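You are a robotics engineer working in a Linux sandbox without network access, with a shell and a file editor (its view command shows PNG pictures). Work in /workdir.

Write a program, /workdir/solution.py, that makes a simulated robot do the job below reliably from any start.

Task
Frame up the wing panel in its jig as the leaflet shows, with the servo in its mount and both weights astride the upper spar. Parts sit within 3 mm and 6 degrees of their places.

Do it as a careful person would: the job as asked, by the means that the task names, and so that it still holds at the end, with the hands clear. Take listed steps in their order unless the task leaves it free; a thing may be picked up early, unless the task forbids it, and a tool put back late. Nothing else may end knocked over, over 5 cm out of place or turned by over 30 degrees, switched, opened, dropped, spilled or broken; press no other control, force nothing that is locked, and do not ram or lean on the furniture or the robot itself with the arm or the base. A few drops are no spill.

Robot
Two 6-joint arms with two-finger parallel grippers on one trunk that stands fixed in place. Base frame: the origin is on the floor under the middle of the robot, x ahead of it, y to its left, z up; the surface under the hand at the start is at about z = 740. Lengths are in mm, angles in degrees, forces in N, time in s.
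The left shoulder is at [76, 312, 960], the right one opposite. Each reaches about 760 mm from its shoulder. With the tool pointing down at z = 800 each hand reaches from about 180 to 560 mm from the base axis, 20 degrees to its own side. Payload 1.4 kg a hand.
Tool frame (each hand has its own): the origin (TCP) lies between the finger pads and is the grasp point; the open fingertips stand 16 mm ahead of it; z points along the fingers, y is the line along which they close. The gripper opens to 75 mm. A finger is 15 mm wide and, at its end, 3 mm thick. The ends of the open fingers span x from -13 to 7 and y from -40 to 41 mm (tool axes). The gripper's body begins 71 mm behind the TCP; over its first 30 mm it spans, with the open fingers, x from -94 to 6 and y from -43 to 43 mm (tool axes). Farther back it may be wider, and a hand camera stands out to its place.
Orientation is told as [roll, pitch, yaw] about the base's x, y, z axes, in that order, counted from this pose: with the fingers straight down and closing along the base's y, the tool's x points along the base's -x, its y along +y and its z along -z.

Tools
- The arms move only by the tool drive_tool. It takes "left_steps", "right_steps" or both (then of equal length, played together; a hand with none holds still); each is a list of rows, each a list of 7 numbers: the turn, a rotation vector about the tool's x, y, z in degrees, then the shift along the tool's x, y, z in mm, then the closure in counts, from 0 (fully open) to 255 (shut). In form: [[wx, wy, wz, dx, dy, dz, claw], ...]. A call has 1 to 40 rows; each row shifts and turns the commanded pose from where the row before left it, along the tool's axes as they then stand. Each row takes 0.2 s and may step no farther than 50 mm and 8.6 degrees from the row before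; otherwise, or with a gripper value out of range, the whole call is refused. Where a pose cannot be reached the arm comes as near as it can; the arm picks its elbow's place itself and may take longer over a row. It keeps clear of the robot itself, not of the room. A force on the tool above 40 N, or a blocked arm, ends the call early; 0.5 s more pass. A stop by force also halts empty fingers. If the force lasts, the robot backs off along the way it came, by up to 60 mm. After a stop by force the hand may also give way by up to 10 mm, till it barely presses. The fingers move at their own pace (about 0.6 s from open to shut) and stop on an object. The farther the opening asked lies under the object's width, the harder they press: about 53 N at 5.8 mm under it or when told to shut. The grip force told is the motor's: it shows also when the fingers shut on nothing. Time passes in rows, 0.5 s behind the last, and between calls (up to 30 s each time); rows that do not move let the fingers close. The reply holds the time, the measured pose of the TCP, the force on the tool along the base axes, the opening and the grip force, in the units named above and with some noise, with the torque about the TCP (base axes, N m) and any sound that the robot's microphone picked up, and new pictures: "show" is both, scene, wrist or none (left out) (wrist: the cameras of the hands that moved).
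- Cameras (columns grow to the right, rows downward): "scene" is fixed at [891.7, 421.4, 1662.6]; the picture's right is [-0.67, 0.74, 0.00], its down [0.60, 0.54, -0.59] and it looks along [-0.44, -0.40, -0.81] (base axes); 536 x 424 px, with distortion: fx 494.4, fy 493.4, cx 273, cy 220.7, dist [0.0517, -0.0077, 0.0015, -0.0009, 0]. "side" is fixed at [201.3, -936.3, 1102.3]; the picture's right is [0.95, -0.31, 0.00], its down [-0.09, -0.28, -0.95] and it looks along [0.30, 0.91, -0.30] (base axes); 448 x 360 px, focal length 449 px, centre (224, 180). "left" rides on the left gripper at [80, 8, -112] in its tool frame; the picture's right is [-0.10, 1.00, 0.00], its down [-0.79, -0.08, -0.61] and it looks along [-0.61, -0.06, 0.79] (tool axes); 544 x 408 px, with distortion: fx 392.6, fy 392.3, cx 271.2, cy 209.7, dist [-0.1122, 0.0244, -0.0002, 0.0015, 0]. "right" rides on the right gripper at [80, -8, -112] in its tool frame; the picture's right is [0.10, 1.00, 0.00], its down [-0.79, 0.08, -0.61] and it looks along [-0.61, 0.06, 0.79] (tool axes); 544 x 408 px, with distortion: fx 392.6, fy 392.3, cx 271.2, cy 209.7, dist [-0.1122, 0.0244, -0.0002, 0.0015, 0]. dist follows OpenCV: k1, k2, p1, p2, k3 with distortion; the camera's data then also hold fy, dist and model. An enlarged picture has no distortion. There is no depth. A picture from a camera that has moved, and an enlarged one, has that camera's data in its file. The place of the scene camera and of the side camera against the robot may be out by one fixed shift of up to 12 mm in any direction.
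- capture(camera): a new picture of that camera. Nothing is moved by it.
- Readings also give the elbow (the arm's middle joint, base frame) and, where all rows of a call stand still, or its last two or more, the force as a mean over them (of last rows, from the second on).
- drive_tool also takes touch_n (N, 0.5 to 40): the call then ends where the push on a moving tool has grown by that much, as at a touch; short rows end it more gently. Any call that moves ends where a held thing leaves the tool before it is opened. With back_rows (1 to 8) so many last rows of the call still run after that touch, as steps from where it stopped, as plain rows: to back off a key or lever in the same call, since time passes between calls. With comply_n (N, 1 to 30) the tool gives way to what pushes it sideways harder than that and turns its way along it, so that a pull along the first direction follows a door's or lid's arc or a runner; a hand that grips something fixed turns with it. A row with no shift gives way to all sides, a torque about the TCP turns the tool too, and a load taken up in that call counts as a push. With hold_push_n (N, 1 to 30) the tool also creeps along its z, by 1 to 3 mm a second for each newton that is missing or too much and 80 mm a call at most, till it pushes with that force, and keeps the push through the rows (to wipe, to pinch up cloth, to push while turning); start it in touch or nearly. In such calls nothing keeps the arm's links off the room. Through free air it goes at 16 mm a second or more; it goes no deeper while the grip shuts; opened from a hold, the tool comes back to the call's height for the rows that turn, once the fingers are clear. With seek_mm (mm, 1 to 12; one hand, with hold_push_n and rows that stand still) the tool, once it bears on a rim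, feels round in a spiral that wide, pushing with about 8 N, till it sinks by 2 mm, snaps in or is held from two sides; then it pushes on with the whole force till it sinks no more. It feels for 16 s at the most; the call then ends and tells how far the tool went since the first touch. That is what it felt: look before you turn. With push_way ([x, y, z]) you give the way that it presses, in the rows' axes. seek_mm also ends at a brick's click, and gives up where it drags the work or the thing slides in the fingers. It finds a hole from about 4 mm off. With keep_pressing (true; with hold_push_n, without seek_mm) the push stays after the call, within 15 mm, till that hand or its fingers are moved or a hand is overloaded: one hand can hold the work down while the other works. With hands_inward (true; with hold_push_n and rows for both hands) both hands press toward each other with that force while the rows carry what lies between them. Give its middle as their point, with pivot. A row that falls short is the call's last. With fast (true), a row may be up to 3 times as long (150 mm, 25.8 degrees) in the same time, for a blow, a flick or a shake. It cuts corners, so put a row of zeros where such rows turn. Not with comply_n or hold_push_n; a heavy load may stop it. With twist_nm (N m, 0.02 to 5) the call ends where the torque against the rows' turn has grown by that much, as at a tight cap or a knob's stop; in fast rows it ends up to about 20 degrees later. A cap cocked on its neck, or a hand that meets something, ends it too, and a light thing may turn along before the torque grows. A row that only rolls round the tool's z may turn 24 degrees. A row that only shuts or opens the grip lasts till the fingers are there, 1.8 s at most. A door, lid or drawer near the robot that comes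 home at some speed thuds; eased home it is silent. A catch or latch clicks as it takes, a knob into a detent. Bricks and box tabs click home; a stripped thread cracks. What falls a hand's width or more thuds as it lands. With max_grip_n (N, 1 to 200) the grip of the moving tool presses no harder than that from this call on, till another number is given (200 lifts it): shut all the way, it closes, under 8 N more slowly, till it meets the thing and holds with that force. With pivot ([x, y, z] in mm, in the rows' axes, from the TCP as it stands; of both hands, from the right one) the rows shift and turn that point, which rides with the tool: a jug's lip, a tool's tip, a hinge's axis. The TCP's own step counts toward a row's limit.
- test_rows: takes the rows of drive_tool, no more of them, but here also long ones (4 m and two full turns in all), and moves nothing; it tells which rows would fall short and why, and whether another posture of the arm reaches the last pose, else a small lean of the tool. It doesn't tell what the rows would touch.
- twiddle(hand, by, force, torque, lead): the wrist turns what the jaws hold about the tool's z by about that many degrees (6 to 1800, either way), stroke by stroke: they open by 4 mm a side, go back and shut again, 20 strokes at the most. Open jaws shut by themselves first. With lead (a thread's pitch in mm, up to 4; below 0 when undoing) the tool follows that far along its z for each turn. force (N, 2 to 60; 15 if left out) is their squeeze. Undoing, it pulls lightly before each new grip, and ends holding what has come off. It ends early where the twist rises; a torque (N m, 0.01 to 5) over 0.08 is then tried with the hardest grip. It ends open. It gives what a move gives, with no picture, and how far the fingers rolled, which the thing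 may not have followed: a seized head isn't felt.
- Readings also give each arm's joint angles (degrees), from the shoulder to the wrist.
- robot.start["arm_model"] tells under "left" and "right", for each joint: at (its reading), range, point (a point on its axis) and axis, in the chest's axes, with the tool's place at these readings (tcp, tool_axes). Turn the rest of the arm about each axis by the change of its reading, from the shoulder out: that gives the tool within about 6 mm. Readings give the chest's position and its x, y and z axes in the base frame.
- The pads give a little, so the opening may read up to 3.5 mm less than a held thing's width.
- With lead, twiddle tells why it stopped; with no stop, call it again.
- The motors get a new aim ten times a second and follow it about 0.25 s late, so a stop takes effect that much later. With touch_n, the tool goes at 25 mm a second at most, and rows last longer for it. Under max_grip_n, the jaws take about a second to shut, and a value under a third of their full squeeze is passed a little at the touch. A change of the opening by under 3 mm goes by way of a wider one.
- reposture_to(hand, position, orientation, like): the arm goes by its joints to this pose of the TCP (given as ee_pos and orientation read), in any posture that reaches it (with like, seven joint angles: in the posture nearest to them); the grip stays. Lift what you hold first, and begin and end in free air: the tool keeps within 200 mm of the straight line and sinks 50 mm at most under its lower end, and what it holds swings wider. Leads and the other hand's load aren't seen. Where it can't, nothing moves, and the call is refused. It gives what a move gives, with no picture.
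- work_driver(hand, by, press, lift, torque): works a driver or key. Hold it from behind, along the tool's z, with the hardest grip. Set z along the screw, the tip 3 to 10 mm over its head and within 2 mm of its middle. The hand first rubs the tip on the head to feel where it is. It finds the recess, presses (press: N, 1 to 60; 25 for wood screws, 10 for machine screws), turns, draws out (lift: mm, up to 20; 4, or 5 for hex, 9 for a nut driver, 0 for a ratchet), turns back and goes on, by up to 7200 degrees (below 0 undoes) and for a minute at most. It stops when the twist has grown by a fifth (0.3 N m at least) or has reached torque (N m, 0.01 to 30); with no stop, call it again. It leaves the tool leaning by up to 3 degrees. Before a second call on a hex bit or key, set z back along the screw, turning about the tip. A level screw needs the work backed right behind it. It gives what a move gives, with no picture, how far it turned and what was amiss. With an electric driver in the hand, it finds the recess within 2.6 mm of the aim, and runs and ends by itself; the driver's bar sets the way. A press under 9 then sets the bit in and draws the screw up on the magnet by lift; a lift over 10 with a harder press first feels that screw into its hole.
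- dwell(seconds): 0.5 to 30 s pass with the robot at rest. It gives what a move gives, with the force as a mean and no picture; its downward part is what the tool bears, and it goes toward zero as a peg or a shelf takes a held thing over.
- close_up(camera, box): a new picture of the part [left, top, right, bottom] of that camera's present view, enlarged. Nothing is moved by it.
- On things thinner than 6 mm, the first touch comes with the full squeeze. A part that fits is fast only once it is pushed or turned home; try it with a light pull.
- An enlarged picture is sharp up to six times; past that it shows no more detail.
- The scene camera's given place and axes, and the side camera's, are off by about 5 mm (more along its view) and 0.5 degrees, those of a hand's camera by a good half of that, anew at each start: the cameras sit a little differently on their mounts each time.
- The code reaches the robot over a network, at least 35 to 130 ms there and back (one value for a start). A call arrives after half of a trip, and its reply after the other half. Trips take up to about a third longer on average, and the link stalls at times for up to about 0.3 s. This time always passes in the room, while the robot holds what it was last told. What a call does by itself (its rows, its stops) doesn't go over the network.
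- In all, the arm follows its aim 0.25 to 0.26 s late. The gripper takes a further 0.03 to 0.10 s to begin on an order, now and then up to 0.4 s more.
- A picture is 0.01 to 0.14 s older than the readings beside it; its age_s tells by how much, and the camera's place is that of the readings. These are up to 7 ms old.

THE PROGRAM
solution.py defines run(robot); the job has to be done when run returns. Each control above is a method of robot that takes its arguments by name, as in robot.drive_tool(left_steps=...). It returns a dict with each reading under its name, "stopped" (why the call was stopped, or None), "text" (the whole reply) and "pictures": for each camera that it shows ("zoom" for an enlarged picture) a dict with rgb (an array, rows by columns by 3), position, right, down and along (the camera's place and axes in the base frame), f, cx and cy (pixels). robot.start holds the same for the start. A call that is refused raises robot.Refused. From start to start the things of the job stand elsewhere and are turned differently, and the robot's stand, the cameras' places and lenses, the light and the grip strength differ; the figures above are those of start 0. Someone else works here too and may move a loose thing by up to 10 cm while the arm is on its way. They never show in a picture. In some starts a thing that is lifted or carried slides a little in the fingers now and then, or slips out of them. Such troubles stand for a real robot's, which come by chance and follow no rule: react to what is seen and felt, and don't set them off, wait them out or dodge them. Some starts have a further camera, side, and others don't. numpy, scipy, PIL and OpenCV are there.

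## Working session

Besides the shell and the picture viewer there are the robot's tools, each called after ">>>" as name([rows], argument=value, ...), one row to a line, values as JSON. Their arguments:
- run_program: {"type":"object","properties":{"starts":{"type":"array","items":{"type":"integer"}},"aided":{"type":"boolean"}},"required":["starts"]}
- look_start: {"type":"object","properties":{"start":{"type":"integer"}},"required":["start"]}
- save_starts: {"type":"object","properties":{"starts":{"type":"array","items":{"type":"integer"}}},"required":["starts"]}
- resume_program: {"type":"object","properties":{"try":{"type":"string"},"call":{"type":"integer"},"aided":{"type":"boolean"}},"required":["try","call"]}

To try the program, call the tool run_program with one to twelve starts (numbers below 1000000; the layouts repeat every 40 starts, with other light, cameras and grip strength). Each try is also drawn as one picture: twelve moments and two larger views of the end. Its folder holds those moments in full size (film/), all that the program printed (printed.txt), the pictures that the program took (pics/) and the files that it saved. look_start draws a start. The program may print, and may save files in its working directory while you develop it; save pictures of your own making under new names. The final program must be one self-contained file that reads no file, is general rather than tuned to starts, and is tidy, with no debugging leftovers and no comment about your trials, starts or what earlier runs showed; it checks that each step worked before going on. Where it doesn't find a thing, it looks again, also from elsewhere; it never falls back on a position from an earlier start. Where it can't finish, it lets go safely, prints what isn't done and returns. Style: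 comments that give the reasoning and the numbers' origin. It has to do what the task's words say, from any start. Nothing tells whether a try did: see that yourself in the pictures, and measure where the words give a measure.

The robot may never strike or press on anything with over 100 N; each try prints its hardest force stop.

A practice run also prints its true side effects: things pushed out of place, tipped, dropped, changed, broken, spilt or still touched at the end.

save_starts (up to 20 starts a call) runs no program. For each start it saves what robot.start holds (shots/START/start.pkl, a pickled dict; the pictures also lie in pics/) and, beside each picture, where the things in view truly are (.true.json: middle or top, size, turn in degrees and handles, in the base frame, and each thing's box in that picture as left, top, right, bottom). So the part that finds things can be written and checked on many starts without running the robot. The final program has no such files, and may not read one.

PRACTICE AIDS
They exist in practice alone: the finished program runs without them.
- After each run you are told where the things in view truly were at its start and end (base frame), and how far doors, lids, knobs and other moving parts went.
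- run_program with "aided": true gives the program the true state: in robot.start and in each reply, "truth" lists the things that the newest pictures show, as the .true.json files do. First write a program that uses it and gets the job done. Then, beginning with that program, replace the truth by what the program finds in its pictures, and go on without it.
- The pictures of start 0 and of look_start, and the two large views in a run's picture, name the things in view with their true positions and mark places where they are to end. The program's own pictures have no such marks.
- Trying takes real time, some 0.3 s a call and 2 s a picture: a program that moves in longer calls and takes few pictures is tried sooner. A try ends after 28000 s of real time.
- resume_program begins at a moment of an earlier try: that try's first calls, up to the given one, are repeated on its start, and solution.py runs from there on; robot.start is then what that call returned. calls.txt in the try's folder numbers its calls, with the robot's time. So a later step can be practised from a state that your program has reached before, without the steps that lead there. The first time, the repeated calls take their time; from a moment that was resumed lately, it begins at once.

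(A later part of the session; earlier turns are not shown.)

```bash
cd /workdir; cat src/00_head.py src/10_geometry.py src/20_vision.py
```

```text
"""Frames up a model wing panel in its jig, in the order of the leaflet."""
import cv2
import numpy as np
from scipy.spatial.transform import Rotation


# ======================================================================================
# Poses.  A pose is a 4x4 matrix in mm; a twist is (turn vector in rad, shift in mm).
# ======================================================================================

DEG = np.pi / 180
UP = np.array([0., 0., 1.])
TOOL_DOWN = np.diag([-1., 1., -1.])      # the tool's axes at orientation [0, 0, 0]


def pose(R=None, p=(0, 0, 0)):
    T = np.eye(4)
    if R is not None:
        T[:3, :3] = R
    T[:3, 3] = p
    return T


def at(x=0., y=0., z=0., roll=0., pitch=0., yaw=0.):
    return pose(Rotation.from_euler('xyz', [roll, pitch, yaw], degrees=True).as_matrix(), (x, y, z))


def inv(T):
    return pose(T[:3, :3].T, -T[:3, :3].T @ T[:3, 3])


def apply(T, points):
    return np.asarray(points, float) @ T[:3, :3].T + T[:3, 3]


def turn(vector):
    return cv2.Rodrigues(np.asarray(vector, float))[0]


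def turn_vector(R):
    return Rotation.from_matrix(R).as_rotvec()


def from_twist(t):
    return pose(turn(t[:3]), t[3:])


def to_twist(T):
    return np.r_[turn_vector(T[:3, :3]), T[:3, 3]]


def cross_matrix(v):
    return np.array([[0, -v[2], v[1]], [v[2], 0, -v[0]], [-v[1], v[0], 0]])


def adjoint(T):
    """Carries a twist from the frame T into the frame that T is given in."""
    A = np.zeros((6, 6))
    A[:3, :3] = A[3:, 3:] = T[:3, :3]
    A[3:, :3] = cross_matrix(T[:3, 3]) @ T[:3, :3]
    return A


def spread(degrees, mm):
    """Covariance of a twist from its standard deviations (one number, or one per axis)."""
    return np.diag(np.r_[np.ones(3) * degrees * DEG, np.ones(3) * mm] ** 2)


def carried(T, cov):
    A = adjoint(T)
    return A @ cov @ A.T


def shifted(T, by):
    return pose(T[:3, :3], T[:3, 3] + by)


def heading(T):
    return np.degrees(np.arctan2(T[1, 0], T[0, 0]))


def tilt(T):
    return np.degrees(np.arccos(np.clip(T[2, 2], -1, 1)))


def gap(A, B):
    """Distance (mm) and angle (degrees) between two poses."""
    t = to_twist(inv(A) @ B)
    return np.linalg.norm(t[3:]), np.degrees(np.linalg.norm(t[:3]))

# ======================================================================================
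# Seeing.  Every thing is a polyhedron.  It is drawn at its expected pose, the picture is
# searched across each drawn edge for a step of the expected colours, and the pose is
# moved until drawn and found edges agree.
# ======================================================================================

# Per paint: warmth = log(red / blue) and log brightness of a face turned upward.  Only
# their differences across an edge are used, so exposure and colour cast drop out.
PAINTS = dict(unknown=(0., 0.), plate=(-.15, -.45), mat=(-.05, -.1), blue=(-.9, -.45), spruce=(.6, .2),
              balsa=(.4, .35), brown=(.85, -.4), orange=(1.4, -.2), red=(1.2, -.45), brass=(1.2, .1),
              black=(0., -1.3), white=(0., .35), robot=(0., -1.4))
PAINT = {name: i for i, name in enumerate(PAINTS)}
PAINT_LOOK = np.array(list(PAINTS.values()))


class Solid:
    """Corners, faces (corner lists, anticlockwise from outside) and a paint for each face."""

    def __init__(self, corners, faces, paints):
        self.corners, self.faces, self.paints = np.array(corners, float), faces, np.array(paints)
        normals, edges, waiting = [], [], {}
        for i, face in enumerate(faces):
            p = self.corners[face]
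            n = np.cross(p - p[0], np.roll(p, -1, 0) - p[0]).sum(0)
            normals.append(n / max(np.linalg.norm(n), 1e-9))
            for a, b in zip(face, face[1:] + face[:1]):
                if (b, a) in waiting:
                    edges.append((a, b, i, waiting.pop((b, a))))
                else:
                    waiting[a, b] = i
        self.normals, self.edges = np.array(normals), np.array(edges)
        self.anchors = self.corners[[face[0] for face in faces]]
        longest = max(map(len, faces))
        self.padded = np.array([face + face[:1] * (longest - len(face)) for face in faces])

    def edge_points(self, spacing):
        return np.vstack([np.linspace(a, b, int(np.linalg.norm(b - a) / spacing) + 2)
                          for a, b in self.corners[self.edges[:, :2]]])


def prism(outline, axis, low, high, paint):
    """An outline in the two other axes (in x, y, z order), drawn out along the given axis."""
    outline = np.array(outline, float)
    x, y = outline.T
    if (x @ np.roll(y, -1) > y @ np.roll(x, -1)) == (axis == 1):
        outline = outline[::-1]
    n = len(outline)
    corners = np.vstack([np.insert(outline, axis, end, 1) for end in (low, high)])
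    faces = [list(range(n))[::-1], list(range(n, 2 * n))]
    faces += [[i, (i + 1) % n, (i + 1) % n + n, i + n] for i in range(n)]
    return Solid(corners, faces, [PAINT[paint]] * len(faces))


def loft(rings, paint):
    """A solid through a row of outlines that have the same number of corners."""
    n, corners = len(rings[0]), np.vstack(rings)
    faces = [list(range(n))[::-1], list(range(len(corners) - n, len(corners)))]
    faces += [[k + i, k + (i + 1) % n, k + (i + 1) % n + n, k + i + n]
              for k in range(0, len(corners) - n, n) for i in range(n)]
    solid = Solid(corners, faces, [PAINT[paint]] * len(faces))
    outward = solid.normals[0] @ (corners[0] - corners.mean(0)) > 0
    return solid if outward else Solid(corners, [face[::-1] for face in faces], solid.paints)


def box(x, y, z, paint):
    return prism([(x[0], y[0]), (x[1], y[0]), (x[1], y[1]), (x[0], y[1])], 2, *z, paint)


def union(solids):
    corners, faces, paints = [], [], []
    for s in solids:
        faces += [[i + len(corners) for i in face] for face in s.faces]
        corners += list(s.corners)
        paints += list(s.paints)
    return Solid(corners, faces, paints)


def moved(solid, T):
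    return Solid(apply(T, solid.corners), solid.faces, solid.paints)


class View:
    """An enlarged picture (those have no distortion) with its camera's data."""

    def __init__(self, picture):
        self.rgb = picture['rgb'].astype(np.float32)
        self.f, self.centre = picture['f'], np.array([picture['cx'], picture['cy']])
        self.height, self.width = self.rgb.shape[:2]
        axes = np.array([picture['right'], picture['down'], picture['along']]).T
        self.told = pose(Rotation.from_matrix(axes).as_matrix(), picture['position'])
        self.smooth = cv2.GaussianBlur(self.rgb, (0, 0), .7)

    def project(self, points):
        """Pixels of points in the camera's frame."""
        return points[..., :2] / np.maximum(points[..., 2:], 1e-3) * self.f + self.centre

    def rays(self, pixels):
        flat = (np.asarray(pixels, float) - self.centre) / self.f
        return np.concatenate([flat, np.ones_like(flat[..., :1])], -1)

    def hues(self):
        """log(red / green), log(blue / green) and brightness, with the grey surroundings made neutral."""
        rgb = self.smooth + 12
        hues = np.log(rgb[..., ::2] / rgb[..., 1:2])
        some, grey = hues[::4, ::4][rgb[::4, ::4, 1] > 70], np.zeros(2)
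        for _ in range(4):
            weight = np.exp(-((some - grey) ** 2).sum(1) / .03)
            grey = weight @ some / (weight.sum() + 1e-9)
        return hues[..., 0] - grey[0], hues[..., 1] - grey[1], self.smooth.mean(2)

    def colours(self, pixels):
        pixels = pixels.astype(np.float32)
        return cv2.remap(self.smooth, pixels[..., 0], pixels[..., 1], cv2.INTER_CUBIC,
                         borderMode=cv2.BORDER_REPLICATE)


def warmth_and_light(rgb):
    rgb = np.maximum(rgb, 0) + 12          # the offset keeps the grain of dark pixels out
    return np.stack([np.log(rgb[..., 0] / rgb[..., 2]), np.log(rgb.mean(-1))], -1)


def clip_near(p, near=15.):
    """The part of a polygon that lies in front of the camera."""
    kept = []
    for a, b in zip(p, np.roll(p, -1, 0)):
        if a[2] >= near:
            kept.append(a)
        if (a[2] >= near) != (b[2] >= near):
            kept.append(a + (b - a) * (near - a[2]) / (b[2] - a[2]))
    return np.array(kept)


class Drawing:
    """Depth-buffer drawing of (solid, pose in the camera's frame) pairs, over a backdrop if one is given."""

    def __init__(self, view, things, up, backdrop=None):
        shape, self.view, self.up = (view.height, view.width), view, up
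        if backdrop is None:
            self.nearness, self.face = np.zeros(shape, np.float32), np.zeros(shape, np.int32)     # nearness: 1 / depth
            looks, paints = [np.zeros((1, 2))], [[PAINT['unknown']]]
        else:
            self.nearness, self.face = backdrop.nearness.copy(), backdrop.face.copy()
            looks, paints = [backdrop.looks], [backdrop.paints]
        columns = ((np.arange(view.width) - view.centre[0]) / view.f).astype(np.float32)
        rows = ((np.arange(view.height) - view.centre[1]) / view.f).astype(np.float32)[:, None]
        first = len(looks[0])
        for solid, T in things:
            corners, normals = apply(T, solid.corners), solid.normals @ T[:3, :3].T
            offsets = (apply(T, solid.anchors) * normals).sum(1)
            pixels = view.project(corners)
            spans = pixels[solid.padded]
            in_view = (spans.max(1) > 0).all(1) & (spans.min(1) < shape[::-1]).all(1)
            for i in np.flatnonzero((offsets < -1e-3) & in_view):
                face = solid.faces[i]
                outline = pixels[face]
                if corners[face, 2].min() < 15:
                    cut = clip_near(corners[face])
                    if len(cut) < 3:
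                        continue
                    outline = view.project(cut)
                x0, y0 = np.maximum(outline.min(0), 0).astype(int)
                x1, y1 = np.minimum(outline.max(0) + 2, shape[::-1]).astype(int)
                if x1 <= x0 or y1 <= y0:
                    continue
                inside = np.zeros((y1 - y0, x1 - x0), np.uint8)
                cv2.fillPoly(inside, [np.round((outline - (x0, y0)) * 8).astype(np.int32)], 1, shift=3)
                a, b, c = normals[i] / offsets[i]
                nearness = np.minimum(a * columns[x0:x1] + (b * rows[y0:y1] + c),
                                      1 / max(corners[face, 2].min(), 15))
                front = (inside > 0) & (nearness > self.nearness[y0:y1, x0:x1])
                self.nearness[y0:y1, x0:x1][front] = nearness[front]
                self.face[y0:y1, x0:x1][front] = first + i
            look = PAINT_LOOK[solid.paints].copy()
            look[:, 1] -= .55 * (1 - np.maximum(normals @ up, 0))     # upright faces get less light
            looks.append(look)
            paints.append(solid.paints)
            first += len(look)
        self.looks, self.paints = np.concatenate(looks), np.concatenate(paints)
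        self.paint = self.paints[self.face]


class Edges:
    """Points on a solid's visible edges, each with the colour steps found across it."""

    CANDIDATES = 3

    def __init__(self, view, drawing, solid, T, reach, spacing=5, margin=5):
        self.view, self.T = view, T
        self.sample(view, drawing, solid, T, spacing, margin)
        if len(self.points):
            self.search(view, int(np.ceil(reach)))

    def sample(self, view, drawing, solid, T, spacing, margin):
        corners, normals = apply(T, solid.corners), solid.normals @ T[:3, :3].T
        facing = (apply(T, solid.anchors) * normals).sum(1) < 0
        e = solid.edges[facing[solid.edges[:, 2]] | facing[solid.edges[:, 3]]]
        a, b = corners[e[:, 0]], corners[e[:, 1]]
        depth = np.maximum((a[:, 2] + b[:, 2]) / 2, 60)
        length = np.minimum(np.linalg.norm(b - a, axis=1) * view.f / depth,
                            np.linalg.norm(view.project(b) - view.project(a), axis=1))
        count = np.where(length > 4, np.maximum(length // spacing, 1), 0).astype(int)
        which = np.repeat(np.arange(len(e)), count)
        share = (np.arange(len(which)) - np.repeat(np.cumsum(count) - count, count) + 1) / (count[which] + 1)
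        points = a[which] + (b - a)[which] * share[:, None]
        pixels = view.project(points)
        along = view.project(points + (b - a)[which] * 1e-3) - pixels
        along /= np.maximum(np.linalg.norm(along, axis=1, keepdims=True), 1e-12)
        across = along[:, ::-1] * (-1, 1)
        keep = (points[:, 2] > 20) & (pixels > 5).all(1) & (pixels < (view.width - 6, view.height - 6)).all(1)
        keep = np.flatnonzero(keep)
        sides = [tuple(np.round(pixels[keep] + across[keep] * s).astype(int).T[::-1]) for s in (-1.8, 0, 1.8)]
        in_front = 1 / np.maximum(drawing.nearness[sides[1]], 1e-9) > points[keep, 2] * (1 - 4 / view.f) - .5
        size = 2 * margin + 1
        by_robot = cv2.dilate((drawing.paint == PAINT['robot']).astype(np.uint8), np.ones((size, size)))
        step = drawing.looks[drawing.face[sides[2]]] - drawing.looks[drawing.face[sides[0]]]
        step /= (.25, .6)                  # how much each of the two varies within one paint
        good = in_front & (np.linalg.norm(step, axis=1) > .75) & (by_robot[sides[1]] == 0)
        keep = keep[good]
        self.step, self.edge, self.share = step[good], e[which[keep]], share[keep]
        self.points, self.pixels, self.across = points[keep], pixels[keep], across[keep]

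    def search(self, view, reach):
        offsets = np.arange(-reach - 3, reach + 4)
        line = self.pixels[:, None] + self.across[:, None] * offsets[:, None]
        sideways = self.across[:, None, ::-1] * (-1, 1)
        rgb = sum(view.colours(line + sideways * s) for s in (-1.2, 0, 1.2)) / 3
        look = warmth_and_light(rgb) / (.25, .6)
        found = look[:, 5:-1] - look[:, 1:-5]
        match = (found * self.step[:, None]).sum(2) / (self.step ** 2).sum(1)[:, None]
        slope = rgb[:, 3:-1] - rgb[:, 1:-3]
        strength = np.hypot(1.5 * (slope[..., 0] - slope[..., 2]), .7 * slope.mean(2))
        before, here, after = strength[:, :-2], strength[:, 1:-1], strength[:, 2:]
        inside = ((line[:, 3:-3] > 2) & (line[:, 3:-3] < (view.width - 3, view.height - 3))).all(2)
        score = ((here >= before) & (here > after) & inside) * np.clip((match - .15) / .4, 0, 1)
        score = score * np.clip(here / 14, 0, 1)
        peak = offsets[3:-3] + .5 * (before - after) / np.minimum(before - 2 * here + after, -1e-6)
        best = np.argsort(-score + 1e-3 * abs(offsets[3:-3]), 1)[:, :self.CANDIDATES]
        self.score = np.take_along_axis(score, best, 1)
        self.offset = np.where(self.score > 0, np.take_along_axis(peak, best, 1), 1e3)

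    def jacobian(self):
        """Pixels across each edge for a twist of the solid in its own frame."""
        p, n = self.points, self.across
        g = np.c_[n, -(n * p[:, :2]).sum(1) / p[:, 2]] * (self.view.f / p[:, 2:])
        return np.c_[np.cross(p, g), g] @ adjoint(self.T)

    def weigh(self, moves, blur):
        """For expected moves across the edges: each point's weight, found offset and likelihood."""
        near = self.score * np.exp(-.5 * np.minimum(((self.offset - moves[..., None]) / blur) ** 2, 60))
        total = near.sum(-1)
        offset = (near * self.offset).sum(-1) / np.maximum(total, 1e-12)
        return total / (total + .15), offset, np.log1p(near.max(-1) / .15)


class Sighting:
    """A fitted pose, the covariance of its twist, and the share and count of edge points found."""

    def __init__(self, T, cov, share=0., count=0, information=None):
        self.T, self.cov, self.share, self.count = T, cov, share, count
        self.information = np.zeros((6, 6)) if information is None else information

    def good(self, share=.5, count=25):
        return self.share >= share and self.count >= count

    def merit(self):
        """Edge points found less those missed."""
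        return self.count * (2 - 1 / max(self.share, .05))


def track(backdrop, solid, T, cov):
    """Fits the pose (in the camera's frame) of a solid expected at T with twist covariance cov.

    The backdrop is the drawing of all else that is in view.
    """
    view, expected, stiffness, reach = backdrop.view, T, np.linalg.inv(cov), None
    result = Sighting(T, cov)
    for stage in range(3):
        drawing = Drawing(view, [(solid, T)], backdrop.up, backdrop)
        if reach is None:
            edges = Edges(view, drawing, solid, T, 0)
            if len(edges.points) < 8:
                return result
            J = edges.jacobian()
            reach = np.clip(2.8 * np.sqrt(np.percentile(((J @ cov) * J).sum(1), 90)), 4, 45)
        edges = Edges(view, drawing, solid, T, reach)
        if len(edges.points) < 8:
            return result
        J, prior = edges.jacobian(), to_twist(inv(T) @ expected)
        # Errors along one edge go together, so all the points count as 60 independent ones at most.
        worth = min(.5, 60 / len(J))
        twists = np.zeros((1, 6))
        if reach > 5:                      # a wide search has false minima: start from many poses
            draws = np.random.default_rng(0).normal(size=(int(4 * reach), 6))
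            twists = np.vstack([twists, draws @ np.linalg.cholesky(cov).T * (1.2 if stage == 0 else .1)])
        pairs = (J[:, :, None] * J[:, None]).reshape(-1, 36)
        for blur in np.geomspace(np.clip(reach / 4, 1.5, 7), .7, 9):
            weight, offset, fit = edges.weigh(twists @ J.T, blur)
            weight = weight * worth / (.6 * blur) ** 2
            information = (weight @ pairs).reshape(-1, 6, 6)
            twists = np.linalg.solve(information + stiffness,
                                     ((weight * offset) @ J + stiffness @ prior)[..., None])[..., 0]
            if len(twists) > 8:
                merit = fit.sum(1) * worth - .5 * (((twists - prior) @ stiffness) * (twists - prior)).sum(1)
                twists = twists[np.argsort(-merit)[:max(8, int(.6 * len(twists)))]]
        weight, offset, fit = edges.weigh(twists @ J.T, 1.)
        merit = fit.sum(1) * worth - .5 * (((twists - prior) @ stiffness) * (twists - prior)).sum(1)
        best = np.argmax(merit)
        T, move = T @ from_twist(twists[best]), abs(J @ twists[best]).max()
        information = (weight[best] * worth / .45 ** 2 @ pairs).reshape(6, 6)
        found = weight[best] > .5
        result = Sighting(T, np.linalg.inv(information + stiffness), found.mean(), found.sum(), information)
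        result.edges, result.found = edges, found
        if move < 1.5:
            break
        reach = np.clip(move / 3, 4, 8)
    return result


def blobs(mask, smallest):
    """The pixels (column, row) of each connected patch of a mask."""
    count, labels, stats, _ = cv2.connectedComponentsWithStats(mask.astype(np.uint8))
    return [np.argwhere(labels == i)[:, ::-1] for i in range(1, count) if stats[i, cv2.CC_STAT_AREA] >= smallest]


def match_spots(view, spots, points, T, cov):
    """Poses, best first, that lay a solid's points over spots in the picture: a coarse but wide search."""
    stiffness, blur = np.linalg.inv(cov), 7 * view.f / apply(T, points.mean(0))[2]     # 7 mm in pixels

    def pair(P, blur):
        misses = spots[:, None] - view.project(apply(P, points))
        nearest = (misses ** 2).sum(2).argmin(1)
        misses = misses[np.arange(len(spots)), nearest]
        return nearest, misses, np.exp(-.5 * (misses ** 2).sum(1) / blur ** 2)

    draws = np.random.default_rng(0).normal(size=(1500, 6)) @ np.linalg.cholesky(cov).T
    starts = sorted((T @ from_twist(t) for t in draws), key=lambda P: -pair(P, 1.5 * blur)[2].sum())
    found = []
    for P in starts[:60]:
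        for width in blur * np.geomspace(1.5, .5, 7):
            nearest, misses, weight = pair(P, width)
            p = apply(P, points[nearest])
            J = []
            for n in np.eye(2):
                g = np.c_[np.tile(n, (len(p), 1)), -(p[:, :2] @ n) / p[:, 2]] * (view.f / p[:, 2:])
                J.append(np.c_[np.cross(p, g), g] @ adjoint(P))
            J, weight, prior = np.vstack(J), np.tile(weight, 2) / width ** 2, to_twist(inv(P) @ T)
            P = P @ from_twist(np.linalg.solve((J.T * weight) @ J + stiffness,
                                               (J.T * weight) @ misses.T.ravel() + stiffness @ prior))
        found.append((pair(P, blur / 2)[2].sum() - .1 * prior @ stiffness @ prior, P))
    distinct = []
    for _, P in sorted(found, key=lambda item: -item[0]):
        if all(gap(P, other)[0] > 15 for other in distinct):
            distinct.append(P)
    return distinct[:3]
```

```bash
cd /workdir; cat src/30_models.py src/35_kinds.py src/40_chain.py
```

```text
# ======================================================================================
# Models, measured from close-ups.  The jig's frame has its origin on the plate under the
# middle of the fifth rib, x along the chord toward the trailing edge, y toward the root.
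# Each part is drawn as it lies in the finished panel, with its origin on its underside.
# ======================================================================================

SLOTS = 152 - 38. * np.arange(9)         # y of the nine ribs, from the root
SPAR_X, CARBON_X = -25., (-55., 32.)
MAT_Z, TABLE_Z = -14., -26.
TABLE_X, TABLE_Y = (-240., 420.), (-800., 640.)      # a wall follows at the root end
RACK_X, RACK_SLOTS = 35., 201 + 28. * np.arange(9)     # the rack for ribs, on the mat beyond the root
LANE_X, LANE_Z, LANES = -35., -2., (-222., -259., -296., -333., -370., -414.)      # the rack for strips
HALF_SPAN = 156.


def clip(middle, inner, height):
    """The outlines of a clip's two jaws; their chamfers take a part that is up to 1.6 mm off."""
    jaw = (inner, 0), (inner + 5, 0), (inner + 5, height), (inner + 1.2, height), (inner, height - 2.5)
    return [[(middle + s * across, z) for across, z in jaw] for s in (-1, 1)]


def rib_clips(y, paint):
    return [prism(jaw, 0, x - 6, x + 6, paint) for jaw in clip(y, 2.4, 7.6) for x in (-43, 55)]


def jig_solid():
    """The jig and the two racks that are fixed beside it."""
    pieces = [box((-102, 122), (-175, 175), (MAT_Z, 0), 'plate')]
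    pieces += [jaw for y in SLOTS for jaw in rib_clips(y, 'blue')]
    pieces += [prism(jaw, 1, y - 6, y + 6, 'blue') for jaw in clip(SPAR_X, 4.4, 5.5) for y in (133, -95)]
    for s in (-1, 1):
        pieces += [box(x, (95 * s - 12, 95 * s + 12), (0, 6), 'blue') for x in ((-93.8, -87.8), (101.8, 107.8))]
        fence = (156.8, 0), (164.7, 0), (164.7, 26), (158.9, 26), (156.8, 19)
        pieces.append(prism([(s * y, z) for y, z in fence], 0, -90, 110, 'spruce'))
        pieces.append(box((LANE_X + 100 * s - 6, LANE_X + 100 * s + 6), (-434, -205), (MAT_Z, LANE_Z), 'spruce'))
    pieces += [moved(jaw, at(RACK_X, 0, MAT_Z)) for y in RACK_SLOTS for jaw in rib_clips(y, 'spruce')]
    return union(pieces)


def mat_solid():
    mat = box((-200, 130), (-440, 450), (TABLE_Z, MAT_Z), 'brown')
    mat.paints[1] = PAINT['mat']
    return mat


RIB_TOP = np.array([(-75, 12.8), (-67, 18.7), (-58.4, 21.7), (-51.6, 24.3), (-40, 27.1), (-29.4, 27.6),
                    (-20.6, 27.6), (-5, 27), (15, 23.7), (28.6, 20.4), (35.4, 18.8), (75, 7.8)])
NOTCH_FLOORS = {CARBON_X[0]: 17.2, SPAR_X: 20., CARBON_X[1]: 13.7}
RECESS_X, RECESS_FLOOR = 5., 18.         # the orange ribs' seat for the mount


def rib_height(x):
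    return np.interp(x, *RIB_TOP.T)


def rib_solid(paint):
    """Every notch is 0.8 mm wider than what goes into it."""
    cuts = [(x, 4.4 if x == SPAR_X else 3.4, floor) for x, floor in NOTCH_FLOORS.items()]
    cuts += [(RECESS_X, 16.4, RECESS_FLOOR)] * (paint == 'orange')
    pieces = [[(x, z)] for x, z in RIB_TOP if all(abs(x - middle) > half + .1 for middle, half, _ in cuts)]
    for middle, half, floor in cuts:
        a, b = middle - half, middle + half
        pieces.append([(a, rib_height(a)), (a, floor), (b, floor), (b, rib_height(b))])
    under = [(75, 0), (SPAR_X + 4.4, 0), (SPAR_X + 4.4, 8.3), (SPAR_X - 4.4, 8.3), (SPAR_X - 4.4, 0), (-75, 0)]
    return prism(sum(sorted(pieces), []) + under, 1, -2, 2, paint)


def strip(outline, paint):
    return prism(outline, 1, -HALF_SPAN, HALF_SPAN, paint)


def mount_solid():
    """A flange 32 x 42 x 3 on a body 32 x 33 x 8, with a hole 12.8 x 23.8."""
    side = [(-16.5, 0), (16.5, 0), (16.5, 8), (21, 8), (21, 11), (-21, 11), (-21, 8), (-16.5, 8)]
    end = [(11.9, 0), (16.5, 0), (16.5, 8), (21, 8), (21, 11), (11.9, 11)]
    return union([prism(side, 0, *x, 'red') for x in ((-16, -6.4), (6.4, 16))]
                 + [prism([(s * y, z) for y, z in end], 0, -6.4, 6.4, 'red') for s in (-1, 1)])


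def servo_solid():
    """Body, two tabs, the label, and the hub toward -y with its white horn."""
    hub = [(5.5 * np.cos(a), 5.5 * np.sin(a) - 5.7) for a in np.arange(12) * 30 * DEG]
    return union([box((-6, 6), (-11.5, 11.5), (0, 22.3), 'black'), prism(hub, 2, 22.3, 25.5, 'black'),
                  box((-2.1, 2.1), (-8.3, 7.3), (25.5, 27), 'white'),
                  box((-6.05, -6), (-9.5, 9.5), (3.8, 10.2), 'spruce')]
                 + [box((-6, 6), y, (15.3, 16.8), 'black') for y in ((-16, -11.5), (11.5, 16))])


def weight_solid():
    outline = (-18, 0), (-5, 0), (-5, 10), (5, 10), (5, 0), (18, 0), (18, 26), (-18, 26)
    return prism(outline, 1, -13, 13, 'brass')


def fingers_solid(opening, paint='robot'):
    """The two fingers in the tool's frame: z, x from and to, and thickness, from the tip back."""
    rings = (16, -8, 5, 2.9), (-15.5, -29.5, 8.5, 6.1), (-57, -47, 9, 23)
    return union([loft([[(x, s * (opening / 2 + y), z) for x, y in ((b, 0), (b, t), (a, .8 * t), (a, 0))]
                        for z, a, b, t in rings], paint) for s in (-1, 1)])


JIG, MAT = jig_solid(), mat_solid()
CLIPS = np.array([(x, y + s, 5) for y in SLOTS for x in (-43, 55) for s in (-5, 5)]
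                 + [(SPAR_X + s, y, 4) for y in (133, -95) for s in (-7, 7)]
                 + [(x, y, 4) for x in (-91, 105) for y in (-95, 95)])      # middles of the blue pieces
LEAFLET = prism([(185, TABLE_Z), (400, TABLE_Z), (400, 250), (300, 250)], 1, -250, 250, 'white')   # with room to spare
CHEST_FRONT, CHEST_TOP = 155., 893.      # the plate that bears the shoulders, in the base frame
CHEST = box((-100, CHEST_FRONT + 15), (-465, 465), (825, CHEST_TOP + 5), 'robot')
WRIST = union([box((-94, 12), (-72, 72), (-100, -56), 'robot'), box((-80, -8), (-36, 36), (-270, -100), 'robot')])
FINGERTIP = at(-1.5, 0, 16)              # the middle of the fingers' ends in the tool's frame
FINGER_POINTS = fingers_solid(1e-3).edge_points(1.5)
BODY_POINTS = union([WRIST, box((68, 110), (-30, 30), (-145, -102), 'robot')]).edge_points(25)     # with the camera
HAND_OUTLINE = np.vstack([fingers_solid(40).corners, BODY_POINTS])


# ======================================================================================
# The kinds of parts: how each may be gripped, and how it may lie.
# ======================================================================================

class Grasp:
    """The tool's pose in a part's frame, the width between the pads, and how second-rate it is."""

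    def __init__(self, tool, width, cost):
        self.tool, self.width, self.cost = tool, width, cost


def pinches(point, across, width, cost, leans=range(-45, 46, 15), beyond=0.):
    """Grasps that close across a point (across: 0 along y, 90 along x), with the fingertips so far beyond it."""
    return [Grasp(at(*point, yaw=across + flip) @ at(pitch=lean) @ pose(TOOL_DOWN) @ at(z=beyond) @ inv(FINGERTIP),
                  width, cost + (min(abs(lean), 45) / 30) ** 2 * .6) for flip in (0, 180) for lean in leans]


class Kind:
    """hue: the name of its colour test.  reversible: it fits either way round.  kg: what the arm has to bear."""

    def __init__(self, name, solid, hue, grasps, reversible=False, kg=0.):
        self.name, self.solid, self.hue, self.reversible, self.kg = name, solid, hue, reversible, kg
        self.grasps = sorted(grasps, key=lambda grasp: grasp.cost)
        low, high = solid.corners.min(0), solid.corners.max(0)
        self.size, self.middle = high - low, (high + low) / 2
        self.corners = box(*zip(low, high), 'unknown').corners
        self.outline = box(*zip(low, high), 'unknown').edge_points(20)


class Rib(Kind):
    LYING = spread([2.5, .2, .5], [1.5, .5, .2])     # its play in a pair of clips
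    ASKEW = spread([6, 3, 2], [3, 2, 3])             # how far off it may be if it has not gone in
    GUESSED, GUESSES = spread(5, 4), 10              # how far off a guess from its outline is, and how many to try
    WEIGHTS = 1., 1., .25                            # how much a miss in x, y and z matters as it goes in
    RESTS = at(), at(roll=90), at(roll=-90)
    SPARES = 16., 12., 8.                            # by how much the fingers open wider to take it

    def __init__(self, paint, redness):
        self.redness = redness             # log(red / green)
        # Held ahead of its middle, the nose is in the camera's view.  Beside a fence the grip must be shallow.
        grasps = [grasp for x, far in ((-30, 0), (-12, .3)) for z in (13, 17, 21, 23)
                  for grasp in pinches((x, 0, z), 0, 4, far + ((z - 13) / 7) ** 2, range(-45, 16, 15))]
        super().__init__(paint + ' rib', rib_solid(paint), 'wood', grasps)


class Strip(Kind):
    LYING = spread([.1, .5, .5], [1.5, 1.5, .3])
    ASKEW = spread([1.2, 6, 1], 3)
    GUESSED, GUESSES = spread([.5, 2, 1.5], [3, 8, 1]), 6
    WEIGHTS = 1., .4, .15
    RESTS = at(),
    SPARES = 16., 12., 8.

    def __init__(self, name, outline, paint, reversible=False):
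        # The fingers go down between two ribs, and as deep as the place allows.
        width = np.ptp(np.array(outline)[:, 0])
        grasps = [grasp for y in (-95, -57, -19, 19, 57, 95) for z in (-2, 0, 1.5, 3, 4.5)
                  for grasp in pinches((0, y, z), 90, width, (y / 65) ** 2 + .25 * (z + 2))]
        super().__init__(name, prism(outline, 1, -HALF_SPAN, HALF_SPAN, paint), 'dark' if paint == 'black' else 'wood',
                         grasps, reversible)


class Block(Kind):
    LYING = spread(1.5, 1.)
    ASKEW = spread(6, 3.5)
    GUESSED, GUESSES = spread(7, 2.5), 14
    WEIGHTS = 1., 1., .25
    RESTS = at(), at(pitch=90), at(pitch=-90), at(roll=90), at(roll=-90), at(roll=180)
    SPARES = 16., 12., 8.


ALL_ROUND = range(-180, 180, 15)
BALSA_RIB, BROWN_RIB, ORANGE_RIB = Rib('balsa', .1), Rib('brown', .4), Rib('orange', .7)
SPRUCE_SPAR = Strip('spruce spar', [(-4, 0), (4, 0), (4, 8), (-4, 8)], 'spruce', reversible=True)
CARBON_SPAR = Strip('carbon spar', [(-3, 0), (3, 0), (3, 6), (-3, 6)], 'black', reversible=True)
LEADING_EDGE = Strip('leading edge', [(-4, 0), (6, 0), (6, 12.6), (0, 10.2), (-4, 7.2), (-6, 3.5)], 'balsa')
TRAILING_EDGE = Strip('trailing edge', [(-13, 0), (13, 0), (13, 1.8), (-13, 7.8)], 'balsa')
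MOUNT = Block('mount', mount_solid(), 'red', reversible=True, grasps=(
    pinches((0, 0, 7), 90, 32, 0, ALL_ROUND, 4) + pinches((0, 0, 7), 90, 32, .7, ALL_ROUND, 1)
    + pinches((0, 0, 9.5), 0, 42, 1, range(-30, 31, 15), 4)))
# In its mount the servo can only be held above its tabs; the tabs' ends serve to stand it up.
SERVO = Block('servo', servo_solid(), 'dark', grasps=(
    pinches((0, 0, 20), 90, 12, 0, beyond=9) + pinches((0, 0, 20), 90, 12, .5, beyond=3)
    + pinches((0, 0, 20), 90, 12, 1.5, beyond=1.5)
    + pinches((0, 0, 16), 0, 32, 1, ALL_ROUND, 4) + pinches((0, 0, 16), 0, 32, 2, ALL_ROUND, .5)))
WEIGHT = Block('weight', weight_solid(), 'brass', reversible=True, kg=.19, grasps=(
    pinches((0, 0, 15), 90, 36, 0, ALL_ROUND, 3) + pinches((0, 0, 18), 0, 26, .3, ALL_ROUND, 4)))
KIT = {BALSA_RIB: 5, BROWN_RIB: 2, ORANGE_RIB: 2, SPRUCE_SPAR: 2, CARBON_SPAR: 2, LEADING_EDGE: 1, TRAILING_EDGE: 1,
       MOUNT: 1, SERVO: 1, WEIGHT: 2}

# ======================================================================================
# Kinematics, and a filter that learns where the hands truly are from pictures of the jig.
# ======================================================================================

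JOINTS = [0, 1, 3, 4, 5, 6]              # the readings' third entry is no joint


class Chain:
    """An arm's kinematics in the base frame, from robot.start['arm_model']; angles in degrees."""

    MASSES = np.array([1.5, 1., .5, .4, .7])      # kg, upper arm to gripper; only ratios matter

    def __init__(self, model, chest):
        self.zero = np.array(model['at'])[JOINTS]
        self.low, self.high = np.array(model['range'])[JOINTS].T
        self.points = np.array(model['point'])[JOINTS] + chest
        self.axes = np.array(model['axis'])[JOINTS]
        self.axes /= np.linalg.norm(self.axes, axis=1, keepdims=True)
        self.tool = pose(Rotation.from_matrix(np.array(model['tool_axes']).T).as_matrix(), model['tcp'] + chest)

    def forward(self, q):
        """The tool's pose, and a point on and the direction of each joint's axis."""
        R, p = np.eye(3), np.zeros(3)
        points, axes = np.zeros((6, 3)), np.zeros((6, 3))
        for i, (point, axis) in enumerate(zip(self.points, self.axes)):
            points[i], axes[i] = R @ point + p, R @ axis
            R = R @ turn(axis * (q[i] - self.zero[i]) * DEG)
            p = points[i] - R @ point
        return pose(R, p) @ self.tool, points, axes

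    def pose(self, q):
        return self.forward(q)[0]

    def jacobian(self, q):
        """The tool's pose and its twist (in its own frame) per degree of each joint."""
        T, points, axes = self.forward(q)
        R = T[:3, :3]
        return T, np.vstack([(axes @ R).T, (np.cross(axes, T[:3, 3] - points) @ R).T]) * DEG

    def torques(self, q):
        """Gravity's torque on each joint in N m; the joints give way in proportion to it."""
        T, points, axes = self.forward(q)
        middles = np.vstack([(points[1:4] + points[2:5]) / 2, points[5], apply(T, (-44, 0, -95))])
        torques = np.zeros(6)
        for j in range(1, 5):
            moment = self.MASSES[j - 1:] @ (middles[j - 1:] - points[j])
            torques[j] = (axes[j, 1] * moment[0] - axes[j, 0] * moment[1]) * 9.81e-3
        return torques

    def guess(self, T):
        """An elbow-up posture that faces the pose, to start the solver from."""
        q = np.array([self.zero[0], 30., 85., 60., 90., 0.])
        wrist = apply(T, (-44, 0, -165)) - self.points[0]
        now = self.points[3] - self.points[0]
        q[0] += self.axes[0, 2] * np.degrees(np.arctan2(wrist[1], wrist[0]) - np.arctan2(now[1], now[0]))
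        left = self.pose(q)[:3, :3].T @ T[:3, :3]
        sense = (self.tool[:3, :3].T @ self.axes[5])[2]
        q[5] = np.sign(sense) * np.degrees(np.arctan2(left[1, 0] - left[0, 1], left[0, 0] + left[1, 1]))
        return q

    def solve(self, T, q=None):
        """The joints that come nearest to a pose, and how far off (mm) that leaves the tool."""
        q = self.guess(T) if q is None else np.array(q, float)
        lever = np.array([200., 200., 200., 1., 1., 1.])
        for _ in range(25):
            now, J = self.jacobian(q)
            miss, J = to_twist(inv(now) @ T) * lever, J * lever[:, None]
            if np.linalg.norm(miss) < .005:
                break
            step = np.linalg.solve(J.T @ J + .002 * np.eye(6), J.T @ miss)
            q = np.clip(q + step * min(1, 20 / max(abs(step).max(), 1e-9)), self.low, self.high)
            q[2] = max(q[2], 18)           # the elbow is straight at 14 degrees
        return q, np.linalg.norm(miss)

    def ease(self, q):
        """Degrees left to the nearest joint limit or to a nearly straight elbow."""
        return min((q - self.low).min(), (self.high - q).min(), (q[2] - 28) / 2)


class Calibration:
    """Kalman filter for the jig's place and each arm's errors.

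    true joint = reading + offset + flex * gravity torque + slack.  Slack stands for play and
    whatever else the model lacks: it is forgotten as the joints move on.  The camera sits on
    the hand with an error of its own.
    """

    OFFSET, FLEX, SLACK, MOUNT = (np.arange(6) + 6 * k for k in range(4))
    SLACK_DEGREES = np.array([.15, .15, .2, .2, .12, .12])

    def __init__(self):
        self.jig = at(470, -85, 766)       # in the base frame; the search begins in the middle of the arms' reach
        self.first = {'left': 6, 'right': 30}
        # Sizes of the errors: from the robot's description; flex in degrees per N m, as fitted.
        arm = np.r_[1.5, 1.5, 2., 2., 2., 2.5, 1e-3, .1, .15, .4, .6, 1e-3, self.SLACK_DEGREES,
                    [.35 * DEG] * 3, [2.] * 3]
        self.cov = np.diag(np.r_[.05 * DEG, .05 * DEG, 3 * DEG, 50, 60, 2, arm, arm] ** 2)
        self.state = np.zeros(54)
        for first in self.first.values():
            self.state[first + self.FLEX] = 0, .05, .4, .45, .8, 0

    def part(self, side, which):
        return self.state[self.first[side] + which]

    def true_joints(self, side, chain, q):
        return (q + self.part(side, self.OFFSET) + self.part(side, self.SLACK)
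                + self.part(side, self.FLEX) * chain.torques(q))

    def drift(self, side, travel):
        """Lets the slack fade after the joints have moved by so many degrees."""
        i = self.first[side] + self.SLACK
        keep = np.exp(-travel / 25 - .25 * min(travel, 1.))
        self.state[i] *= keep
        self.cov[i] *= keep
        self.cov[:, i] *= keep
        self.cov[i, i] += (1 - keep ** 2) * self.SLACK_DEGREES ** 2

    def camera(self, side, chain, mount, q):
        """The camera's pose in the jig's frame, and its twist per unit of the state."""
        tool, J = chain.jacobian(self.true_joints(side, chain, q))
        mount = mount @ from_twist(self.part(side, self.MOUNT))
        T, J = inv(self.jig) @ tool @ mount, adjoint(inv(mount)) @ J
        H, first = np.zeros((6, 54)), self.first[side]
        H[:, :6] = -adjoint(inv(T))
        H[:, first + self.OFFSET] = H[:, first + self.SLACK] = J
        H[:, first + self.FLEX] = J * chain.torques(q)
        H[:, first + self.MOUNT] = np.eye(6)
        return T, H

    def update(self, H, miss, information):
        """Takes in a measured twist; its information matrix may be singular."""
        gain = self.cov @ H.T @ np.linalg.solve(np.eye(6) + information @ H @ self.cov @ H.T, information)
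        self.state += gain @ miss
        self.cov -= gain @ H @ self.cov
        self.cov = (self.cov + self.cov.T) / 2
        self.jig = self.jig @ from_twist(self.state[:6])
        self.state[:6] = 0
```

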